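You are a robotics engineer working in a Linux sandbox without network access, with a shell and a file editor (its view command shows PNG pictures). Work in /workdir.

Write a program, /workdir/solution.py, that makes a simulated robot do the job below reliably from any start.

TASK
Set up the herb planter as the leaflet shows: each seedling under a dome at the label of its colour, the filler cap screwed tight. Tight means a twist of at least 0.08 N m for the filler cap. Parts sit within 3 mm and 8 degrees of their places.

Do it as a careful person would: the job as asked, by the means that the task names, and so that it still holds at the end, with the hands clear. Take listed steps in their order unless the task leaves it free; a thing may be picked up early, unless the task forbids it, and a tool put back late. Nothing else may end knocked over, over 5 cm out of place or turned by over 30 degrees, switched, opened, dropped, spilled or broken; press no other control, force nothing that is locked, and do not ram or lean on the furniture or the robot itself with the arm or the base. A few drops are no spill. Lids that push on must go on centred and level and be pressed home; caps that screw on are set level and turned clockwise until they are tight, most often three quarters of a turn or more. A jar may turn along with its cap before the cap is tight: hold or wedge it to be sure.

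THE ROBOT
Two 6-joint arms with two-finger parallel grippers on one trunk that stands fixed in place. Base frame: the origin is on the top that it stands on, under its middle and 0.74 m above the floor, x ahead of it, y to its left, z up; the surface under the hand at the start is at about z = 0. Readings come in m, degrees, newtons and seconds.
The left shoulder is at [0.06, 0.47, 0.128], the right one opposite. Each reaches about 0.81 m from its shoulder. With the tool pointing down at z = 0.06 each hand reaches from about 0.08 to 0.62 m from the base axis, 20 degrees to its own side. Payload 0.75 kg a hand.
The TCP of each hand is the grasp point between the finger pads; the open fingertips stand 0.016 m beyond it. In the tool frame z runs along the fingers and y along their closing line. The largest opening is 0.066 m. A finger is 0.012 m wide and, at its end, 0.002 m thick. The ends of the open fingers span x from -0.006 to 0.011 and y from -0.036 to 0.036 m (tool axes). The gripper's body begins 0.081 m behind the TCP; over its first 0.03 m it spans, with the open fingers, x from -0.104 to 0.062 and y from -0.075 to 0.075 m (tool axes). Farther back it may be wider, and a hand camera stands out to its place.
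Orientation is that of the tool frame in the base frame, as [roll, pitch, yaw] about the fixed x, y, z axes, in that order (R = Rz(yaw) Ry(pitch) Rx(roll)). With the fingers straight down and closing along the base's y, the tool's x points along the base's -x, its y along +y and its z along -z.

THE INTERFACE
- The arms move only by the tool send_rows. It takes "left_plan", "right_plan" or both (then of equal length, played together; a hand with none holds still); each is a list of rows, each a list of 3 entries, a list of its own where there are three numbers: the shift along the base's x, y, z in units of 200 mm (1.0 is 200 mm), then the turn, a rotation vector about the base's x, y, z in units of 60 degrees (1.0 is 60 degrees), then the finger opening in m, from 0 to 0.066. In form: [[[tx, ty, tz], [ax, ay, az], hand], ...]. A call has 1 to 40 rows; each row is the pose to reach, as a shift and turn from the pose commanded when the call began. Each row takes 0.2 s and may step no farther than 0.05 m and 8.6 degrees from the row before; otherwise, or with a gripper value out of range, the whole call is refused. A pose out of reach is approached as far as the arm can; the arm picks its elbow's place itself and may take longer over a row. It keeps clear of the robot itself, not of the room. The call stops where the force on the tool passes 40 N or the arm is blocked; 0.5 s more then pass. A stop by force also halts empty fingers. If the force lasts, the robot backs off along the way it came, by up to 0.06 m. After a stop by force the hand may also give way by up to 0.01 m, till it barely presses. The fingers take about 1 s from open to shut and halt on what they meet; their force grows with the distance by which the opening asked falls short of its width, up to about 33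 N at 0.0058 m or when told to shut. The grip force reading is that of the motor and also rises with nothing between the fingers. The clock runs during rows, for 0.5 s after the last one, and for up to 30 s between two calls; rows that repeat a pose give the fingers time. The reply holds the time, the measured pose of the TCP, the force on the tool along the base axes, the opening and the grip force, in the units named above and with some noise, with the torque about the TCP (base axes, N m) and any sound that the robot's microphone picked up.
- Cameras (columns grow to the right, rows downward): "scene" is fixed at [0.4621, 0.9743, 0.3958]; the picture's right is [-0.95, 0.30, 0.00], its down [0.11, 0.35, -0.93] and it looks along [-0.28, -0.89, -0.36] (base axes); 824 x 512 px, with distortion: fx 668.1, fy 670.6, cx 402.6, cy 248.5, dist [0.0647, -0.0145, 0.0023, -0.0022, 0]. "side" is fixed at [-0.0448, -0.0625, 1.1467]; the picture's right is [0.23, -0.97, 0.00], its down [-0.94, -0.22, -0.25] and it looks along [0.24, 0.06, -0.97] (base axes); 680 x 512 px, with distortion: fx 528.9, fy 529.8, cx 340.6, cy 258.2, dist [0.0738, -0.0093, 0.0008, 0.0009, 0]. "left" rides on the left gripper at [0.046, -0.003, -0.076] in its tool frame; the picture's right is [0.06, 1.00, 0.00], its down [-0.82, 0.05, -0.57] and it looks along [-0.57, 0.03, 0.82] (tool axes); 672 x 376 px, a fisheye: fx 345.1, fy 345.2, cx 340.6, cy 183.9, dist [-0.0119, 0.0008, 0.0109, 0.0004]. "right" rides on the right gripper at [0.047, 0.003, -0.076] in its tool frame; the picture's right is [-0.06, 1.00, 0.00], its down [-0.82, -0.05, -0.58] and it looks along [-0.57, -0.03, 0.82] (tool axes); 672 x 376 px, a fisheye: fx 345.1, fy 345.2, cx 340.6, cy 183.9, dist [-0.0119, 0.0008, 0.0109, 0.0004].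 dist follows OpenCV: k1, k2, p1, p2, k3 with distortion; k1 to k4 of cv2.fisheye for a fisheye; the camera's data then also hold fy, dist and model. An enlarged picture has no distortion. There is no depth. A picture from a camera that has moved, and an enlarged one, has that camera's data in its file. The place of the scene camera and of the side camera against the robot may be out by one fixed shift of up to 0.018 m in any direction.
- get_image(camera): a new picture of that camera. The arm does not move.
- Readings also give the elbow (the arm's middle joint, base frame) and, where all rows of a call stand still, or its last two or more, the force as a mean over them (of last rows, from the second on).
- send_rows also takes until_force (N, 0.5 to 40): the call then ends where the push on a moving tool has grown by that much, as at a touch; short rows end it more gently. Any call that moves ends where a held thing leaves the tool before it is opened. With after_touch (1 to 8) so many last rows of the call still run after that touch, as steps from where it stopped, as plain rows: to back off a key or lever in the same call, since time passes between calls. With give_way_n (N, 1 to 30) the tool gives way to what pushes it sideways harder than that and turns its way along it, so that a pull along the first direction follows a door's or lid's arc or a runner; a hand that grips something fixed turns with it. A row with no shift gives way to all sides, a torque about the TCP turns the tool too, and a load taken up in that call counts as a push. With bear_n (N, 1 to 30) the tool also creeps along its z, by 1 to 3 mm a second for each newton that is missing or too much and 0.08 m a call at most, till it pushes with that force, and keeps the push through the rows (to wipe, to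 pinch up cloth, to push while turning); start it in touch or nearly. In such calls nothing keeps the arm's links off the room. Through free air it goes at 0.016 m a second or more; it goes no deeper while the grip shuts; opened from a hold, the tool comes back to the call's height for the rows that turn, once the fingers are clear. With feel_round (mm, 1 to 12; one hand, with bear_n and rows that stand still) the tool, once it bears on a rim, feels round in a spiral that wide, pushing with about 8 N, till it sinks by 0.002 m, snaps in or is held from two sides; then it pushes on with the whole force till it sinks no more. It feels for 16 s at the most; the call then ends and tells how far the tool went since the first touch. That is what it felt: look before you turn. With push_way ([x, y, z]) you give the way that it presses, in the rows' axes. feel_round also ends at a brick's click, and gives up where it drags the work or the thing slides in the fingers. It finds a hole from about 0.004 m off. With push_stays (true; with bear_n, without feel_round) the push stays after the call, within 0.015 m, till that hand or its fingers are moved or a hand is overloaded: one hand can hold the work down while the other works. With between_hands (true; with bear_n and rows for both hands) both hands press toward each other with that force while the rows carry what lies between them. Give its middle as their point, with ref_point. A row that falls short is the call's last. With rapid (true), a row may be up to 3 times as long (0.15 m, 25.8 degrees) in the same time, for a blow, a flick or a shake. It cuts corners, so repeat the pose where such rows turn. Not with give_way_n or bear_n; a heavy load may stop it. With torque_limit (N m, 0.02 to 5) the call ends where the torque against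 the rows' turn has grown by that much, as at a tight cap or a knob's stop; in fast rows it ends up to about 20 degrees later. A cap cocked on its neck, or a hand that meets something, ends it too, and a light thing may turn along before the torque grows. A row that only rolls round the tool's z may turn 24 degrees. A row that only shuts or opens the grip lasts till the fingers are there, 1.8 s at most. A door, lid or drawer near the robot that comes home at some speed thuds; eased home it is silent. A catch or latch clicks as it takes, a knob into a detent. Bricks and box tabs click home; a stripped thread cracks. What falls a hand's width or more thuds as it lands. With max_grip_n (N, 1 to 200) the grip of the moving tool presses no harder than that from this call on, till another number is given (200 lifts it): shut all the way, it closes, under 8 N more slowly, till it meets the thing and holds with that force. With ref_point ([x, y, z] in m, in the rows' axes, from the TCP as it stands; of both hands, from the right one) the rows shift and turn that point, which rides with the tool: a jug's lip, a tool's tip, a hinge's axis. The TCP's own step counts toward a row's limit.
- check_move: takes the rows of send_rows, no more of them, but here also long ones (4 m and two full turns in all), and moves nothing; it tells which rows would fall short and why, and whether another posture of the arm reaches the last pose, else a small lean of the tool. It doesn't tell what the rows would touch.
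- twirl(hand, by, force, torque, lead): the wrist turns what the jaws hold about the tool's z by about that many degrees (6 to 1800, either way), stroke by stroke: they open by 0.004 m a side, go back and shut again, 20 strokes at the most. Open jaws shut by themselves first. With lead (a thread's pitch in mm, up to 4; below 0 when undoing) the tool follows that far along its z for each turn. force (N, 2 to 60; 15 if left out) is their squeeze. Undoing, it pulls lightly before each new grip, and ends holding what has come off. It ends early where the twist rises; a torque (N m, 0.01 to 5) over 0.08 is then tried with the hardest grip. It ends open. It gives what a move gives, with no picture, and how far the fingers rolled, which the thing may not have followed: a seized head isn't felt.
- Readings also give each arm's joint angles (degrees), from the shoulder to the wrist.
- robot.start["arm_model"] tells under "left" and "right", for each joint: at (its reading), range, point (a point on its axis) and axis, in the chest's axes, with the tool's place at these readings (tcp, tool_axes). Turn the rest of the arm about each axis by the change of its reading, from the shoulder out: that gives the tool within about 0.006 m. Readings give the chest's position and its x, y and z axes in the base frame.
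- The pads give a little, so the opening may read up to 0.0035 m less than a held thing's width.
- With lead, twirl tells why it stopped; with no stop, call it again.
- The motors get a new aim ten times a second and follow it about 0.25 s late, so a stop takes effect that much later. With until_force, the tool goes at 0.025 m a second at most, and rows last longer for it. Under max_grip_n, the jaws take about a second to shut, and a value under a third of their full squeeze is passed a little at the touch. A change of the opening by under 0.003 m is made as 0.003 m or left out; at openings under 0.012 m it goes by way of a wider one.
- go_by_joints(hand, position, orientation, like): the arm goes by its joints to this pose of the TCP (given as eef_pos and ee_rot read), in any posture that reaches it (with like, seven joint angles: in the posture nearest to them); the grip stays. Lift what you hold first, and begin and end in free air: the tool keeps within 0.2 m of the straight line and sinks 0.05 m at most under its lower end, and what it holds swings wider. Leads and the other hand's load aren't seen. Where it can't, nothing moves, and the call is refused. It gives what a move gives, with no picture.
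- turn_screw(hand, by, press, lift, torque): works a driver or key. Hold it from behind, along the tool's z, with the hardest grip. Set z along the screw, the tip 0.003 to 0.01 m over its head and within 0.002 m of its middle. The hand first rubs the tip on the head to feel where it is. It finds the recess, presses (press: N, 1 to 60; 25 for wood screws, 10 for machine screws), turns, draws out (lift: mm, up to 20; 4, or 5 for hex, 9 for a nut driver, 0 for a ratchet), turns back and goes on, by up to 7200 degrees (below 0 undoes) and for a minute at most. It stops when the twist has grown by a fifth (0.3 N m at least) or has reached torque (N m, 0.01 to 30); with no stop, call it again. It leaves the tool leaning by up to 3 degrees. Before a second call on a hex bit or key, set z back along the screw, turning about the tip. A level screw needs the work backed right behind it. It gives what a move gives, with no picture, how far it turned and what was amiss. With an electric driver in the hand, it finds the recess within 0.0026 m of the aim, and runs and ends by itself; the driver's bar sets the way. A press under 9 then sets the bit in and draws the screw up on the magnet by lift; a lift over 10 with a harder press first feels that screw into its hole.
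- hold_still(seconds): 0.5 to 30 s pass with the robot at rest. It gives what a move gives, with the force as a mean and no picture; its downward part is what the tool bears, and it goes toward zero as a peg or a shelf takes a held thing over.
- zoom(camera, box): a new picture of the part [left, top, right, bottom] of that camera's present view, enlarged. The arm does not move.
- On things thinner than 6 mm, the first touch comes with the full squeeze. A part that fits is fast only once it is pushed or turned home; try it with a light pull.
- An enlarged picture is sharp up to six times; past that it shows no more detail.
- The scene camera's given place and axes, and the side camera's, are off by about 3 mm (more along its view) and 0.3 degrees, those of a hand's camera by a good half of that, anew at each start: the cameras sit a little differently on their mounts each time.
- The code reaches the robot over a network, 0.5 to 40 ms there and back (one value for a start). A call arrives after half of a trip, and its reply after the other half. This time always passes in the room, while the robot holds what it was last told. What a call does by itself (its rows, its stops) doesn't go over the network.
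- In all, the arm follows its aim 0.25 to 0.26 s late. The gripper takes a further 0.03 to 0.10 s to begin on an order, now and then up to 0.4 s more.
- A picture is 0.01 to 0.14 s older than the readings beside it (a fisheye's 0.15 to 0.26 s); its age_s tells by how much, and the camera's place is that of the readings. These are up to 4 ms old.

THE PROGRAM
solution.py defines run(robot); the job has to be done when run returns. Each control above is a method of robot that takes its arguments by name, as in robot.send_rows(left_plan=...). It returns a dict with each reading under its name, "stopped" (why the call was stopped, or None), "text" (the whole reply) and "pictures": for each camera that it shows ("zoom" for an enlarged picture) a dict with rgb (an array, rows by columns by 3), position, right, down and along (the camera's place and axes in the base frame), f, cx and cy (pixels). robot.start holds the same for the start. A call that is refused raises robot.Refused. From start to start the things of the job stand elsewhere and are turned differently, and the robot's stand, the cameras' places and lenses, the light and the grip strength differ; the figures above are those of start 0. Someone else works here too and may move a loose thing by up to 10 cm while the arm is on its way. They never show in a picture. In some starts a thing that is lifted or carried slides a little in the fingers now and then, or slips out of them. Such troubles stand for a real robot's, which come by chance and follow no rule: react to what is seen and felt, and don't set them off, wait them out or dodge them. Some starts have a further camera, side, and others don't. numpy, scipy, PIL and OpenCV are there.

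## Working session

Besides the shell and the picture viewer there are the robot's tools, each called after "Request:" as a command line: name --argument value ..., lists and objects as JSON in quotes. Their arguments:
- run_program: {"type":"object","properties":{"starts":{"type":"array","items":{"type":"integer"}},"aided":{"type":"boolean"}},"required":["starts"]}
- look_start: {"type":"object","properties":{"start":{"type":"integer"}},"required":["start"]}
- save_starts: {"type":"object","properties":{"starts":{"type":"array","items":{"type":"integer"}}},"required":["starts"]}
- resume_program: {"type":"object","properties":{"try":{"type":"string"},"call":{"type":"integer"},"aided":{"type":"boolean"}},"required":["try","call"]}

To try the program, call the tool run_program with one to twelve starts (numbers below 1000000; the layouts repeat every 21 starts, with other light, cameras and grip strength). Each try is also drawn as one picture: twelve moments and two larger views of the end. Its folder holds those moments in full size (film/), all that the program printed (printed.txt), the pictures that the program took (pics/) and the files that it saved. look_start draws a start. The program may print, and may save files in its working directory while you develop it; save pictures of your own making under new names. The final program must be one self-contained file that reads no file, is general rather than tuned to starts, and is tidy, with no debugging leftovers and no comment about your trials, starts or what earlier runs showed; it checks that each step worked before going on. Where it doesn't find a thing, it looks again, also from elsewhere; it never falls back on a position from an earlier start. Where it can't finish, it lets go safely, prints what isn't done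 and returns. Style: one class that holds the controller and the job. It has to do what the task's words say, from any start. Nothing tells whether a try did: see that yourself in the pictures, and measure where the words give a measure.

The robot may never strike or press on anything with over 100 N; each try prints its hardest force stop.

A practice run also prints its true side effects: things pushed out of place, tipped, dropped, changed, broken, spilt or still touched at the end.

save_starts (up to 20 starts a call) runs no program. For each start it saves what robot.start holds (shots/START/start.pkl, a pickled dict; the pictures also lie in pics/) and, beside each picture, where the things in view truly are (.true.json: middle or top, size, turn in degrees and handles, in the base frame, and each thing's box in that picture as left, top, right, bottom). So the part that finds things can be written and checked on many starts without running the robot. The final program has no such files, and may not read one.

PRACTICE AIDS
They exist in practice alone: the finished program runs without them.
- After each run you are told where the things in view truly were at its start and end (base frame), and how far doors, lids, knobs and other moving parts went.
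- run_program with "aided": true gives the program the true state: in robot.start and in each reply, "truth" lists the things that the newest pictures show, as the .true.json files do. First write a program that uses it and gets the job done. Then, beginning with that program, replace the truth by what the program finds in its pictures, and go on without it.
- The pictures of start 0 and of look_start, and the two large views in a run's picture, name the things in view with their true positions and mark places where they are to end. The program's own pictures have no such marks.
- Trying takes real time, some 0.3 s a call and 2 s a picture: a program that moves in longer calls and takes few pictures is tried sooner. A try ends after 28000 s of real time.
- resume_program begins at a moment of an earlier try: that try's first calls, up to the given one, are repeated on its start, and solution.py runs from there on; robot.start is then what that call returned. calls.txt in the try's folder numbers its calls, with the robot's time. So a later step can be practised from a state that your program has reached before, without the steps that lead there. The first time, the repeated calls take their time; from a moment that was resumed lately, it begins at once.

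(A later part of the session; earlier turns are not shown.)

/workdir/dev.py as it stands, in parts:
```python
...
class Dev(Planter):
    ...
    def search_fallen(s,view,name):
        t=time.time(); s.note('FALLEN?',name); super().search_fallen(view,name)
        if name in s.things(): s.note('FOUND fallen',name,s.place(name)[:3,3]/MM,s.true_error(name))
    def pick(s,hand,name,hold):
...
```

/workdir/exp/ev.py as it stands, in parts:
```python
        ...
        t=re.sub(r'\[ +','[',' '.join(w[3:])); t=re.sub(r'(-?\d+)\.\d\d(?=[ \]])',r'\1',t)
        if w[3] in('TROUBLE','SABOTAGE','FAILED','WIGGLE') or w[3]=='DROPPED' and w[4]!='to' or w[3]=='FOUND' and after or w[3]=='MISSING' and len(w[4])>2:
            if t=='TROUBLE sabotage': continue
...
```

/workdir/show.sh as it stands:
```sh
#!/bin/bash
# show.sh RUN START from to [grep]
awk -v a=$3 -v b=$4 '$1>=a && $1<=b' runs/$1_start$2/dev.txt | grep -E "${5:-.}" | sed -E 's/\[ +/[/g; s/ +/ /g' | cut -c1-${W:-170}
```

```bash
cd /workdir; W=900 python3 exp/ev.py 022 | sed -E 's/[0-9]+ MISSING \[[^]]*\] \| //; s/ err \[[^]]*\]//g; s/FOUND fallen/FF/g; s/SABOTAGE/SAB/g; s/[0-9]+ WIGGLE [^|]*\|? ?//g'; grep -h " screw " runs/022*/dev.txt | awk '{printf "%.0f%s ",$5,substr($7,1,1)}'
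```

```text
== 100 62 SAB float [322 -266 98] tilt 17 | 64 DROPPED float [322 -265 98] | 74 FF float [293 -268 14] tilt 96.5/97 | 74 !no way to bring float to its place x13 | 74 FAILED float [0.248, -0.267, 0.009] 97 | 213 SAB cup 2 [72 116 68] tilt 25 | 215 DROPPED cup 2 [72 116 69] | 228 FF cup 2 [71 115 17] tilt 72.1/72 | 425 SAB post [449 -471 76] tilt 13 | 427 DROPPED post [449 -471 77] | 442 !post lost x2 | 459 FF post [257 -470 4] tilt 90.4/90 | 459 !no way to bring post to its place x13 | 459 FAILED post [0.329, -0.5, 0.006] 90
== 101 50 FOUND dome 3 [282 -481 -0] tilt 0.0/0 | 67 SAB float [438 -335 124] tilt 27 | 69 DROPPED float [439 -336 125] | 78 FF float [435 -329 0] tilt 0.1/0 | 256 SAB cup 3 [152 244 85] tilt 14 | 258 DROPPED cup 3 [152 244 86] | 268 !cup 3 lost x2 | 286 FF cup 3 [126 346 46] tilt 179.3/180
== 102 93 SAB deck [403 -53 74] tilt 20 | 95 DROPPED deck [403 -53 75] | 104 FF deck [404 -50 -0] tilt 0.1/0 | 209 !cup 1 lost | 211 FOUND cup 1 [428 434 -0] tilt 0.0/0 | 413 SAB post [397 -423 97] tilt 13 | 415 DROPPED post [397 -422 97] | 424 FF post [552 -266 -3] tilt 85.3/90 | 424 !no way to bring post to its place x13 | 424 FAILED post [0.49, -0.323, 0.006] 90
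== 103 49 FOUND dome 3 [282 -435 -0] tilt 0.0/0 | 69 SAB float [234 -200 105] tilt 17 | 71 DROPPED float [235 -201 104] | 80 FF float [233 -200 16] tilt 40.7/41 | 394 !dome 3 lost | 396 FOUND dome 3 [224 -472 -0] tilt 0.0/0 | 426 SAB post [531 -478 95] tilt 23 | 428 DROPPED post [531 -477 95] | 438 !post lost x2 | 457 FF post [383 -368 8] tilt 72.4/107 | 519 SAB hood [524 253 59] tilt 13 | 521 DROPPED hood [524 253 59] | 530 FF hood [526 250 0] tilt 0.5/0 | 
== 105 63 SAB float [550 -249 112] tilt 20 | 65 DROPPED float [550 -250 113] | 76 FF float [566 -267 13] tilt 96.4/97 | 102 !right row 40 (right hand): held thing left tool | 103 DROPPED float [330 -55 184] | 112 FF float [291 -79 0] tilt 0.1/0 | 143 SAB deck [365 64 53] tilt 14 | 145 DROPPED deck [365 64 54] | 154 FF deck [372 65 0] tilt 0.1/0 | 388 SAB yellow [290 441 87] tilt 22 | 390 DROPPED yellow [290 441 87] | 401 FF yellow [241 497 14] tilt 81.4/82 | 402 !left arm was stopped: out of reach x13 | 414 FAILED yellow [0.205, 0.486, 0.019] 82
== 93 117 SAB cap [383 -318 52] tilt 14 | 119 DROPPED cap [383 -318 52] | 128 FF cap [405 -313 0] tilt 0.1/0 | 268 SAB green [478 95 80] tilt 13 | 270 DROPPED green [477 96 88] | 283 FF green [514 81 13] tilt 81.5/82 | 425 SAB post [411 -516 77] tilt 25 | 427 DROPPED post [411 -517 77] | 436 !post lost | 444 FF post [551 -384 7] tilt 76.8/103 | 506 SAB hood [431 285 64] tilt 16 | 508 DROPPED hood [432 285 64] | 517 FF hood [427 289 0] tilt 0.3/0 | 519 !hood lost | 527 FF hood [488 316 0] tilt 0.1/0
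== 94 60 FOUND cup 3 [139 70 -0] tilt 0.0/0 | 79 SAB float [350 -264 130] tilt 18 | 81 DROPPED float [350 -263 130] | 94 FF float [329 -189 12] tilt 80.3/80 | 243 SAB cup 1 [249 112 88] tilt 22 | 245 DROPPED cup 1 [249 112 88] | 254 FF cup 1 [227 102 17] tilt 72.1/72 | 268 !fingers met something at cup 1 | 302 SAB cup 2 [56 203 68] tilt 27 | 304 DROPPED cup 2 [57 203 69] | 313 FF cup 2 [49 191 17] tilt 72.1/72 | 475 SAB dome 2 [263 -286 97] tilt 19 | 477 DROPPED dome 2 [265 -284 97] | 486 FF dome 2 [255 -314 -0] tilt 0.3/0 | 516 SAB dome 3 [145 -256 83] tilt 23 | 518 DROPPED dome 3 [146 -256 83] | 527 FF dome 3 [139 -249 0] tilt 0.1/0 | 584 SAB hood [430 199 93] tilt 25 | 586 DROPPED hood
== 95 62 SAB float [135 -202 99] tilt 26 | 64 DROPPED float [135 -203 100] | 77 FF float [199 -60 15] tilt 96.8/97 | 135 !deck does not go home | 168 !cap lost | 170 FOUND cap [345 -352 -0] tilt 0.0/0 | 270 !left row 6 (left hand): held thing left tool | 271 DROPPED cup 1 [195 280 45] | 280 FF cup 1 [178 267 17] tilt 72.2/72 | 329 SAB cup 3 [182 87 78] tilt 26 | 331 DROPPED cup 3 [182 87 78] | 341 FF cup 3 [-37 84 17] tilt 72.2/72 | 350 !cup 3 is not in grip x8 | 421 !no way to bring cup 3 to its place x5 | 426 FAILED cup [-0.006, 0.08, 0.023] 73 | 552 SAB hood [506 371 66] tilt 12 | 554 DROPPED hood [506 372 67] | 563 FF hood [509 373 0] tilt 0.9/0
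== 96 59 FOUND cup 3 [45 186 -0] tilt 0.0/0 | 77 SAB float [202 -80 134] tilt 12 | 79 DROPPED float [202 -80 135] | 90 FF float [201 -80 9] tilt 0.0/0 | 220 !left row 14 (left hand): held thing left tool | 221 DROPPED cup 1 [185 167 79] | 233 FF cup 1 [107 112 48] tilt 179.8/180 | 487 !left row 6 (left hand): held thing left tool | 488 DROPPED hood [653 251 43] | 497 FF hood [656 250 0] tilt 0.5/0
== 97 47 FOUND dome 3 [185 -579 0] tilt 0.0/0 | 49 FOUND float [287 -462 -0] tilt 0.0/0 | 72 FOUND hood [571 273 -0] tilt 0.0/0 | 110 SAB deck [443 -104 73] tilt 16 | 112 DROPPED deck [443 -103 74] | 121 FF deck [457 -108 0] tilt 0.1/0 | 249 SAB cup 2 [283 113 84] tilt 22 | 251 DROPPED cup 2 [282 114 85] | 260 FF cup 2 [307 102 16] tilt 72.4/72 | 268 !cup 2 is not in grip x4 | 295 !no way to bring cup 2 to its place x9 | 295 FAILED cup [0.33, 0.091, 0.023] 73 | 448 SAB post [431 -414 84] tilt 19 | 450 DROPPED post [432 -415 84] | 460 !post lost | 468 FF post [476 -570 12] tilt 90.2/90 | 543 SAB hood [166
== 98 49 FOUND dome 3 [286 -472 -0] tilt 0.0/0 | 60 FOUND cup 3 [142 81 -0] tilt 0.0/0 | 81 SAB float [92 -274 115] tilt 18 | 83 DROPPED float [92 -275 115] | 92 FF float [54 -287 14] tilt 96.8/97 | 101 !float cannot be set down from this grip | 376 SAB yellow [241 138 92] tilt 17 | 378 DROPPED yellow [242 137 93] | 387 FF yellow [251 145 13] tilt 82.8/83 | 410 !yellow lost | 426 FF yellow [256 -170 46] tilt 0.4/0 | 538 !hood lost | 552 FF hood [139 -61 2] tilt 0.7/0 | 
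== 99 89 !fingers met something at deck | 99 SAB deck [213 62 144] tilt 22 | 101 DROPPED deck [213 61 146] | 112 FF deck [211 66 67] tilt 1.3/1 | 327 SAB yellow [285 279 110] tilt 22 | 329 DROPPED yellow [286 280 110] | 338 FF yellow [284 279 1] tilt 0.4/0 | 435 SAB post [442 -189 93] tilt 23 | 437 DROPPED post [442 -188 94] | 447 !post lost | 455 FF post [447 -159 20] tilt 93.9/90 | 455 !no way to bring post to its place x13 | 455 FAILED post [0.48, -0.233, 0.038] 90
308F 244T 306F 249T 308F 242T 309F 233T 305F 242T 307F 250T 308F 235T 308F 247T 306F 237T 307F 238T 307F 240T 307F 244T 
```

```bash
cd /workdir && cat exp/rp.py | cut -c1-260; for k in 100 102 99 97 95 105; do echo $k $(ls runs/022_start$k/state* | sed 's/.*state_0*//; s/.pkl//'); done; W=230 ./show.sh 022 105 401 405 "PLAN|REPLY|travel|TROUBLE" | head -12
```

```text
# passive replay helpers:  P,log=load('010',9[,state]);  for n,view in views(P,log,a,b): ...
import sys,pickle,glob,os
exec(''.join(open(f).read() for f in sorted(glob.glob('/workdir/src/[a-z]_*.py'))))
np.set_printoptions(precision=2,suppress=True,linewidth=200)
def readlog(run,k):
    f=open(f'/workdir/runs/{run}_start{k}/log.pkl','rb'); out=[]
    while True:
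        try: out.append(pickle.load(f))
        except EOFError: return out
class Fake:
    def __init__(s,start): s.start=start
class Rp(Planter):
    def call(s,control,**a): return s.pending
def load(run,k,n=None):
    log=readlog(run,k); P=Rp(Fake(log[0]))
    if n is not None:
        fs=[f for f in sorted(glob.glob(f'/workdir/runs/{run}_start{k}/state_*.pkl')) if int(f[-8:-4])<=n]
        P.__dict__.update(pickle.load(open(fs[-1],'rb'))); P.shapes=dict(SHAPES,deck=deck_shape(P.labels or ()))
        for name,v in P.nodes.items(): v['shape']=P.shapes.get(name.split()[0])
    else: P.n=0; P.add("leaflet", "table", frame([0.5, 0, 0], yaw=-np.pi / 2), spread(0.01, 0.01), "leaflet"); P.nodes["leaflet"]["length"]=0
    return P,log
def views(P,log,upto):
    for r in log:
        if P.n<r['n']<=upto:
            if 'left_eef_pos' in r: P.read(r)
            elif r['control'] in('get_image','zoom'):
                P.pending=r; P.truth=r.get('truth'); h=r['args']['camera']
                yield r['n'],(P.look(h) if r['control']=='get_image' else P.look(h,np.array([.3,0,0])))
    P.n=upto
def overlay(view,found,pad=25,size=330,label=''):
    uv=project(view['lens'],apply(found['pose'],found['edges']['P'])); c=(uv.min(0)+uv.max(0))/2; h=(uv.max(0)-uv.min(0)).max()/2+pad; z=size/(2*h)
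    M=np.array([[z,0,size/2-c[0]*z],[0,z,size/2-c[1]*z]]); im=cv2.warpAffine(np.clip(view['rgb'][...,::-1]*1.15,0,255).astype(np.uint8),M,(size,size),flags=cv2.INTER_CUBIC)
    for u,q,e in zip(uv*z+M[:,2],found['quality'],found['residual']):
        cv2.circle(im,tuple(int(x) for x in np.round(u*8)),8,(0,255,0) if q>.25 and abs(e)<1.2*view['blur'] else (0,0,255) if q>.25 else (255,0,255),-1,shift=3)
    cv2.putText(im,label+' %.2f/%d'%(found['share'],found['length']),(3,15),0,.5,(0,255,255),1); return im
def sheet(ims,cols,name='/workdir/tmp/m.jpg'):
    ims=list(ims)
    while len(ims)%cols: ims.append(ims[0]*0)
    cv2.imwrite(name,np.vstack([np.hstack(ims[i:i+cols]) for i in range(0,len(ims),cols)]),[cv2.IMWRITE_JPEG_QUALITY,88])
100 44 74 107 184 205 249 270 289 312 355 374 396 415
102 44 82 134 206 231 252 274 297 322 342 362 382 402
99 43 82 139 210 231 251 273 297 319 358 378 401 423
97 44 101 144 220 241 295 337 356 397 418 439 503
95 45 103 164 263 301 321 426 445 467 489 509 540
105 45 132 187 279 298 318 339 358 379 414 438 460 480 507
 401 1072 1240 PLAN yellow left lean 82 w 38 z 51 cost 7.2 ([0.53, 0.3], 82)
 402 1082 1245 REPLY None ["left hand out of reach, approached as far as the arm can: row 24 (row 24: the arm would meet the robot's body; short by 0.006 m and 4.0 degrees)"]
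 402 1082 1245 TROUBLE the left arm was stopped: out of reach
 402 1082 1258 PLAN yellow left lean 82 w 38 z 51 cost 7.7 ([0.53, 0.3], 82)
 403 1086 1260 REPLY None ["left hand out of reach, approached as far as the arm can: row 2 (row 2: the arm would meet the robot's body; short by 0.006 m and 3.0 degrees)"]
 403 1086 1260 TROUBLE the left arm was stopped: out of reach
 403 1086 1265 PLAN yellow left lean 82 w 38 z 51 cost 8.3 ([0.53, 0.3], 82)
 404 1091 1267 REPLY None ["left hand out of reach, approached as far as the arm can: row 2 (row 2: the arm would meet the robot's body; short by 0.006 m and 3.0 degrees)"]
 404 1091 1267 TROUBLE the left arm was stopped: out of reach
 404 1091 1272 PLAN yellow left lean 82 w 38 z 51 cost 8.9 ([0.53, 0.3], 82)
 405 1095 1274 REPLY None ["left hand out of reach, approached as far as the arm can: row 2 (row 2: the arm would meet the robot's body; short by 0.005 m and 3.0 degrees)"]
 405 1095 1274 TROUBLE the left arm was stopped: out of reach
```

```bash
cd /workdir && W=200 ./show.sh 022 97 260 295 "PLAN|cup 2|grip|TROUBLE" | head -40; echo;  W=200 ./show.sh 022 95 341 372 "PLAN|cup 3|grip|TROUBLE" | head -24
```

```text
 260 760 895 cup 2 True sh 0.77 len 118 shown 0.81 chi 12.5 d [0.10 -0.59 1.01] [0.26 0.06 -0.02] err [0.35 -3.46 0.25] tilt 72.4/72
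 260 760 895 FOUND fallen cup 2 [307.30 102.20 16.98] err [0.35 -3.46 0.25] tilt 72.4/72
 260 760 897 PLAN cup 2 left lean 90 w 41 z 15 cost 5.1 ([0.23, 0.33], 72)
 263 777 907 cup 2 True sh 0.81 len 60 shown 0.40 chi 2.3 d [-0.33 -1.10 0.08] [-0.09 0.07 -0.05] err [0.36 -3.53 0.12] tilt 72.4/72
 265 779 911 cup 2 True sh 0.90 len 64 shown 0.32 chi 5.9 d [-0.25 -1.78 -0.67] [0.20 0.16 -0.03] err [0.24 -3.54 0.04] tilt 72.4/72
 268 786 915 grip left 0.0000 width 17.0
 268 786 915 TROUBLE the cup 2 is not in the grip
 269 787 916 grip left 0.0370 width 36.7
 270 790 919 PLAN cup 2 left lean 90 w 41 z 15 cost 5.7 ([0.23, 0.33], 72)
 272 794 923 cup 2 True sh 0.80 len 56 shown 0.36 chi 7.7 d [-0.21 -1.49 0.67] [-0.07 0.07 -0.01] err [-0.72 -3.59 0.94] tilt 72.3/73
 274 796 926 cup 2 True sh 0.81 len 58 shown 0.31 chi 3.4 d [0.02 -0.48 0.42] [-0.04 0.22 -0.01] err [-0.54 -3.62 0.78] tilt 72.3/73
 276 801 930 grip left 0.0000 width 17.5
 276 801 930 TROUBLE the cup 2 is not in the grip
 277 803 930 grip left 0.0375 width 37.7
 278 805 934 PLAN cup 2 left lean 90 w 41 z 15 cost 6.4 ([0.23, 0.33], 72)
 280 809 938 cup 2 True sh 0.79 len 58 shown 0.43 chi 17.8 d [-0.20 -4.78 -1.75] [1.52 0.82 0.17] err [-0.56 -3.68 0.55] tilt 72.4/73
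 282 812 942 cup 2 True sh 0.87 len 62 shown 0.31 chi 6.9 d [-0.22 -0.06 0.86] [0.07 0.45 -0.03] err [-0.49 -3.66 0.45] tilt 72.4/73
 285 818 946 grip left 0.0000 width 17.0
 285 818 946 TROUBLE the cup 2 is not in the grip
 286 820 947 grip left 0.0370 width 37.0
 287 822 951 PLAN cup 2 left lean 90 w 41 z 15 cost 7.1 ([0.23, 0.33], 72)
 289 826 955 cup 2 True sh 0.93 len 65 shown 0.45 chi 29.9 d [-1.13 -3.05 -0.03] [2.33 2.23 0.46] err [-0.31 -3.84 -2.02] tilt 73.6/73
 291 829 958 cup 2 True sh 0.87 len 63 shown 0.32 chi 10.6 d [-0.51 2.20 0.38] [-0.44 -0.63 -0.09] err [-0.49 -4.04 -0.98] tilt 73.3/73
 293 834 962 grip left 0.0000 width 15.2
 293 834 962 TROUBLE the cup 2 is not in the grip
 294 836 963 grip left 0.0352 width 35.2
 295 838 967 PLAN cup 2 left lean 90 w 51 z 46 cost inf None
 295 838 967 TROUBLE no way to bring the cup 2 to its place
 295 838 971 PLAN cup 2 left lean 90 w 51 z 46 cost inf None
 295 838 971 TROUBLE no way to bring the cup 2 to its place
 295 838 975 PLAN cup 2 left lean 90 w 51 z 46 cost inf None
 295 838 975 TROUBLE no way to bring the cup 2 to its place
 295 838 979 PLAN cup 2 left lean 90 w 51 z 46 cost inf None
 295 838 979 TROUBLE no way to bring the cup 2 to its place
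 295 838 983 PLAN cup 2 left lean 90 w 51 z 46 cost inf None
 295 838 983 TROUBLE no way to bring the cup 2 to its place
 295 838 986 PLAN cup 2 left lean 90 w 51 z 46 cost inf None
 295 838 986 TROUBLE no way to bring the cup 2 to its place
 295 838 990 PLAN cup 2 left lean 90 w 51 z 46 cost inf None
 295 838 990 TROUBLE no way to bring the cup 2 to its place

 341 958 1197 cup 3 True sh 0.80 len 99 shown 0.61 chi 3.0 d [0.97 0.07 0.58] [0.26 -0.13 0.06] err [-2.08 -0.25 1.06] tilt 72.2/72
 341 958 1197 FOUND fallen cup 3 [-37.71 84.94 17.72] err [-2.08 -0.25 1.06] tilt 72.2/72
 341 958 1211 PLAN cup 3 left lean 90 w 41 z 15 cost 4.6 ([0.23, 0.3], 72)
 344 975 1223 cup 3 True sh 0.94 len 68 shown 0.43 chi 2.3 d [0.24 -0.92 -0.82] [-0.01 -0.11 0.02] err [-2.18 -0.18 0.88] tilt 72.2/72
 346 977 1226 cup 3 True sh 0.97 len 73 shown 0.32 chi 7.0 d [-0.96 -0.88 -0.64] [0.04 -0.03 -0.07] err [-2.25 -0.42 0.65] tilt 72.2/72
 350 985 1230 grip left 0.0000 width 0.0
 350 985 1230 TROUBLE the cup 3 is not in the grip
 351 986 1231 grip left 0.0200 width 20.0
 352 989 1242 PLAN cup 3 left lean 90 w 41 z 15 cost 5.2 ([0.23, 0.3], 72)
 354 994 1248 cup 3 True sh 0.95 len 61 shown 0.31 chi 106.5 d [-2.18 -1.50 2.82] [0.07 -0.13 -0.13] err [-2.37 -1.02 -0.05] tilt 72.2/73
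 356 996 1251 cup 3 True sh 0.94 len 69 shown 0.32 chi 0.7 d [0.09 -0.21 -0.38] [0.73 0.32 0.04] err [-2.42 -0.88 -0.29] tilt 72.5/73
 358 1001 1255 grip left 0.0000 width 0.2
 358 1001 1255 TROUBLE the cup 3 is not in the grip
 359 1002 1256 grip left 0.0202 width 20.2
 360 1004 1270 PLAN cup 3 left lean -90 w 41 z 15 cost 6.8 ([0.08, 0.18], 72)
 364 1032 1287 cup 3 True sh 0.91 len 81 shown 0.65 chi 3.9 d [0.27 -0.17 1.48] [-0.01 0.24 0.11] err [-3.94 -0.82 1.38] tilt 71.9/73
 366 1034 1292 cup 3 True sh 0.92 len 85 shown 0.65 chi 2.4 d [0.39 -0.52 0.11] [0.82 0.09 0.08] err [-3.66 -0.64 1.38] tilt 72.0/73
 370 1043 1298 grip left 0.0000 width 29.8
 370 1043 1298 TROUBLE the cup 3 is not in the grip
 371 1044 1299 grip left 0.0498 width 49.8
 372 1046 1311 PLAN cup 3 left lean 82 w 41 z 15 cost 6.8 ([0.14, 0.27], 72)
```

```bash
cd /workdir; wc -l src/*.py; cat build.py; ls runs | tail -5
```

```text
   142 src/a_geom.py
   267 src/b_parts.py
   224 src/c_vision.py
   145 src/d_arm.py
   151 src/e_ways.py
   545 src/f_planter.py
   633 src/g_job.py
  2107 total
import sys,glob,base64,zlib
s=''.join(open(f).read() for f in sorted(glob.glob('/workdir/src/[a-z]_*.py')))
if 'dev' in sys.argv:
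    def before(a,b):
        global s
        assert s.count(a)==1,(a,s.count(a)); s=s.replace(a,b+a)
    before('        if max(contrasts) > max','        self.note("sleeve", contrasts)\n')
    before('        if np.max(shares) > max','        self.note("post", shares)\n')
    before('                if behind < (0.0038','                self.note("lower", name, height, behind + max(height, -0.001))\n')
    before('share=share, length=found.sum()','d=d, edges=edges, residual=target - J @ d, quality=quality, ')
    d=open('/workdir/dev.py').read()
    for a in sys.argv:
        if a.endswith('.pkl'): d=d.replace('RESUME=None','RESUME=%r'%base64.b64encode(zlib.compress(open(a,'rb').read())))
        if a.startswith('until='): d=d.replace('UNTIL=None','UNTIL=%r'%a[6:])
        if a.startswith('{'): d=d.replace('SABOTAGE={}','SABOTAGE='+a)
    s+=d
open('/workdir/solution.py','w').write(s); compile(s,'solution.py','exec'); print(len(s.split('\n')),'lines')
022_start95
022_start96
022_start97
022_start98
022_start99
```

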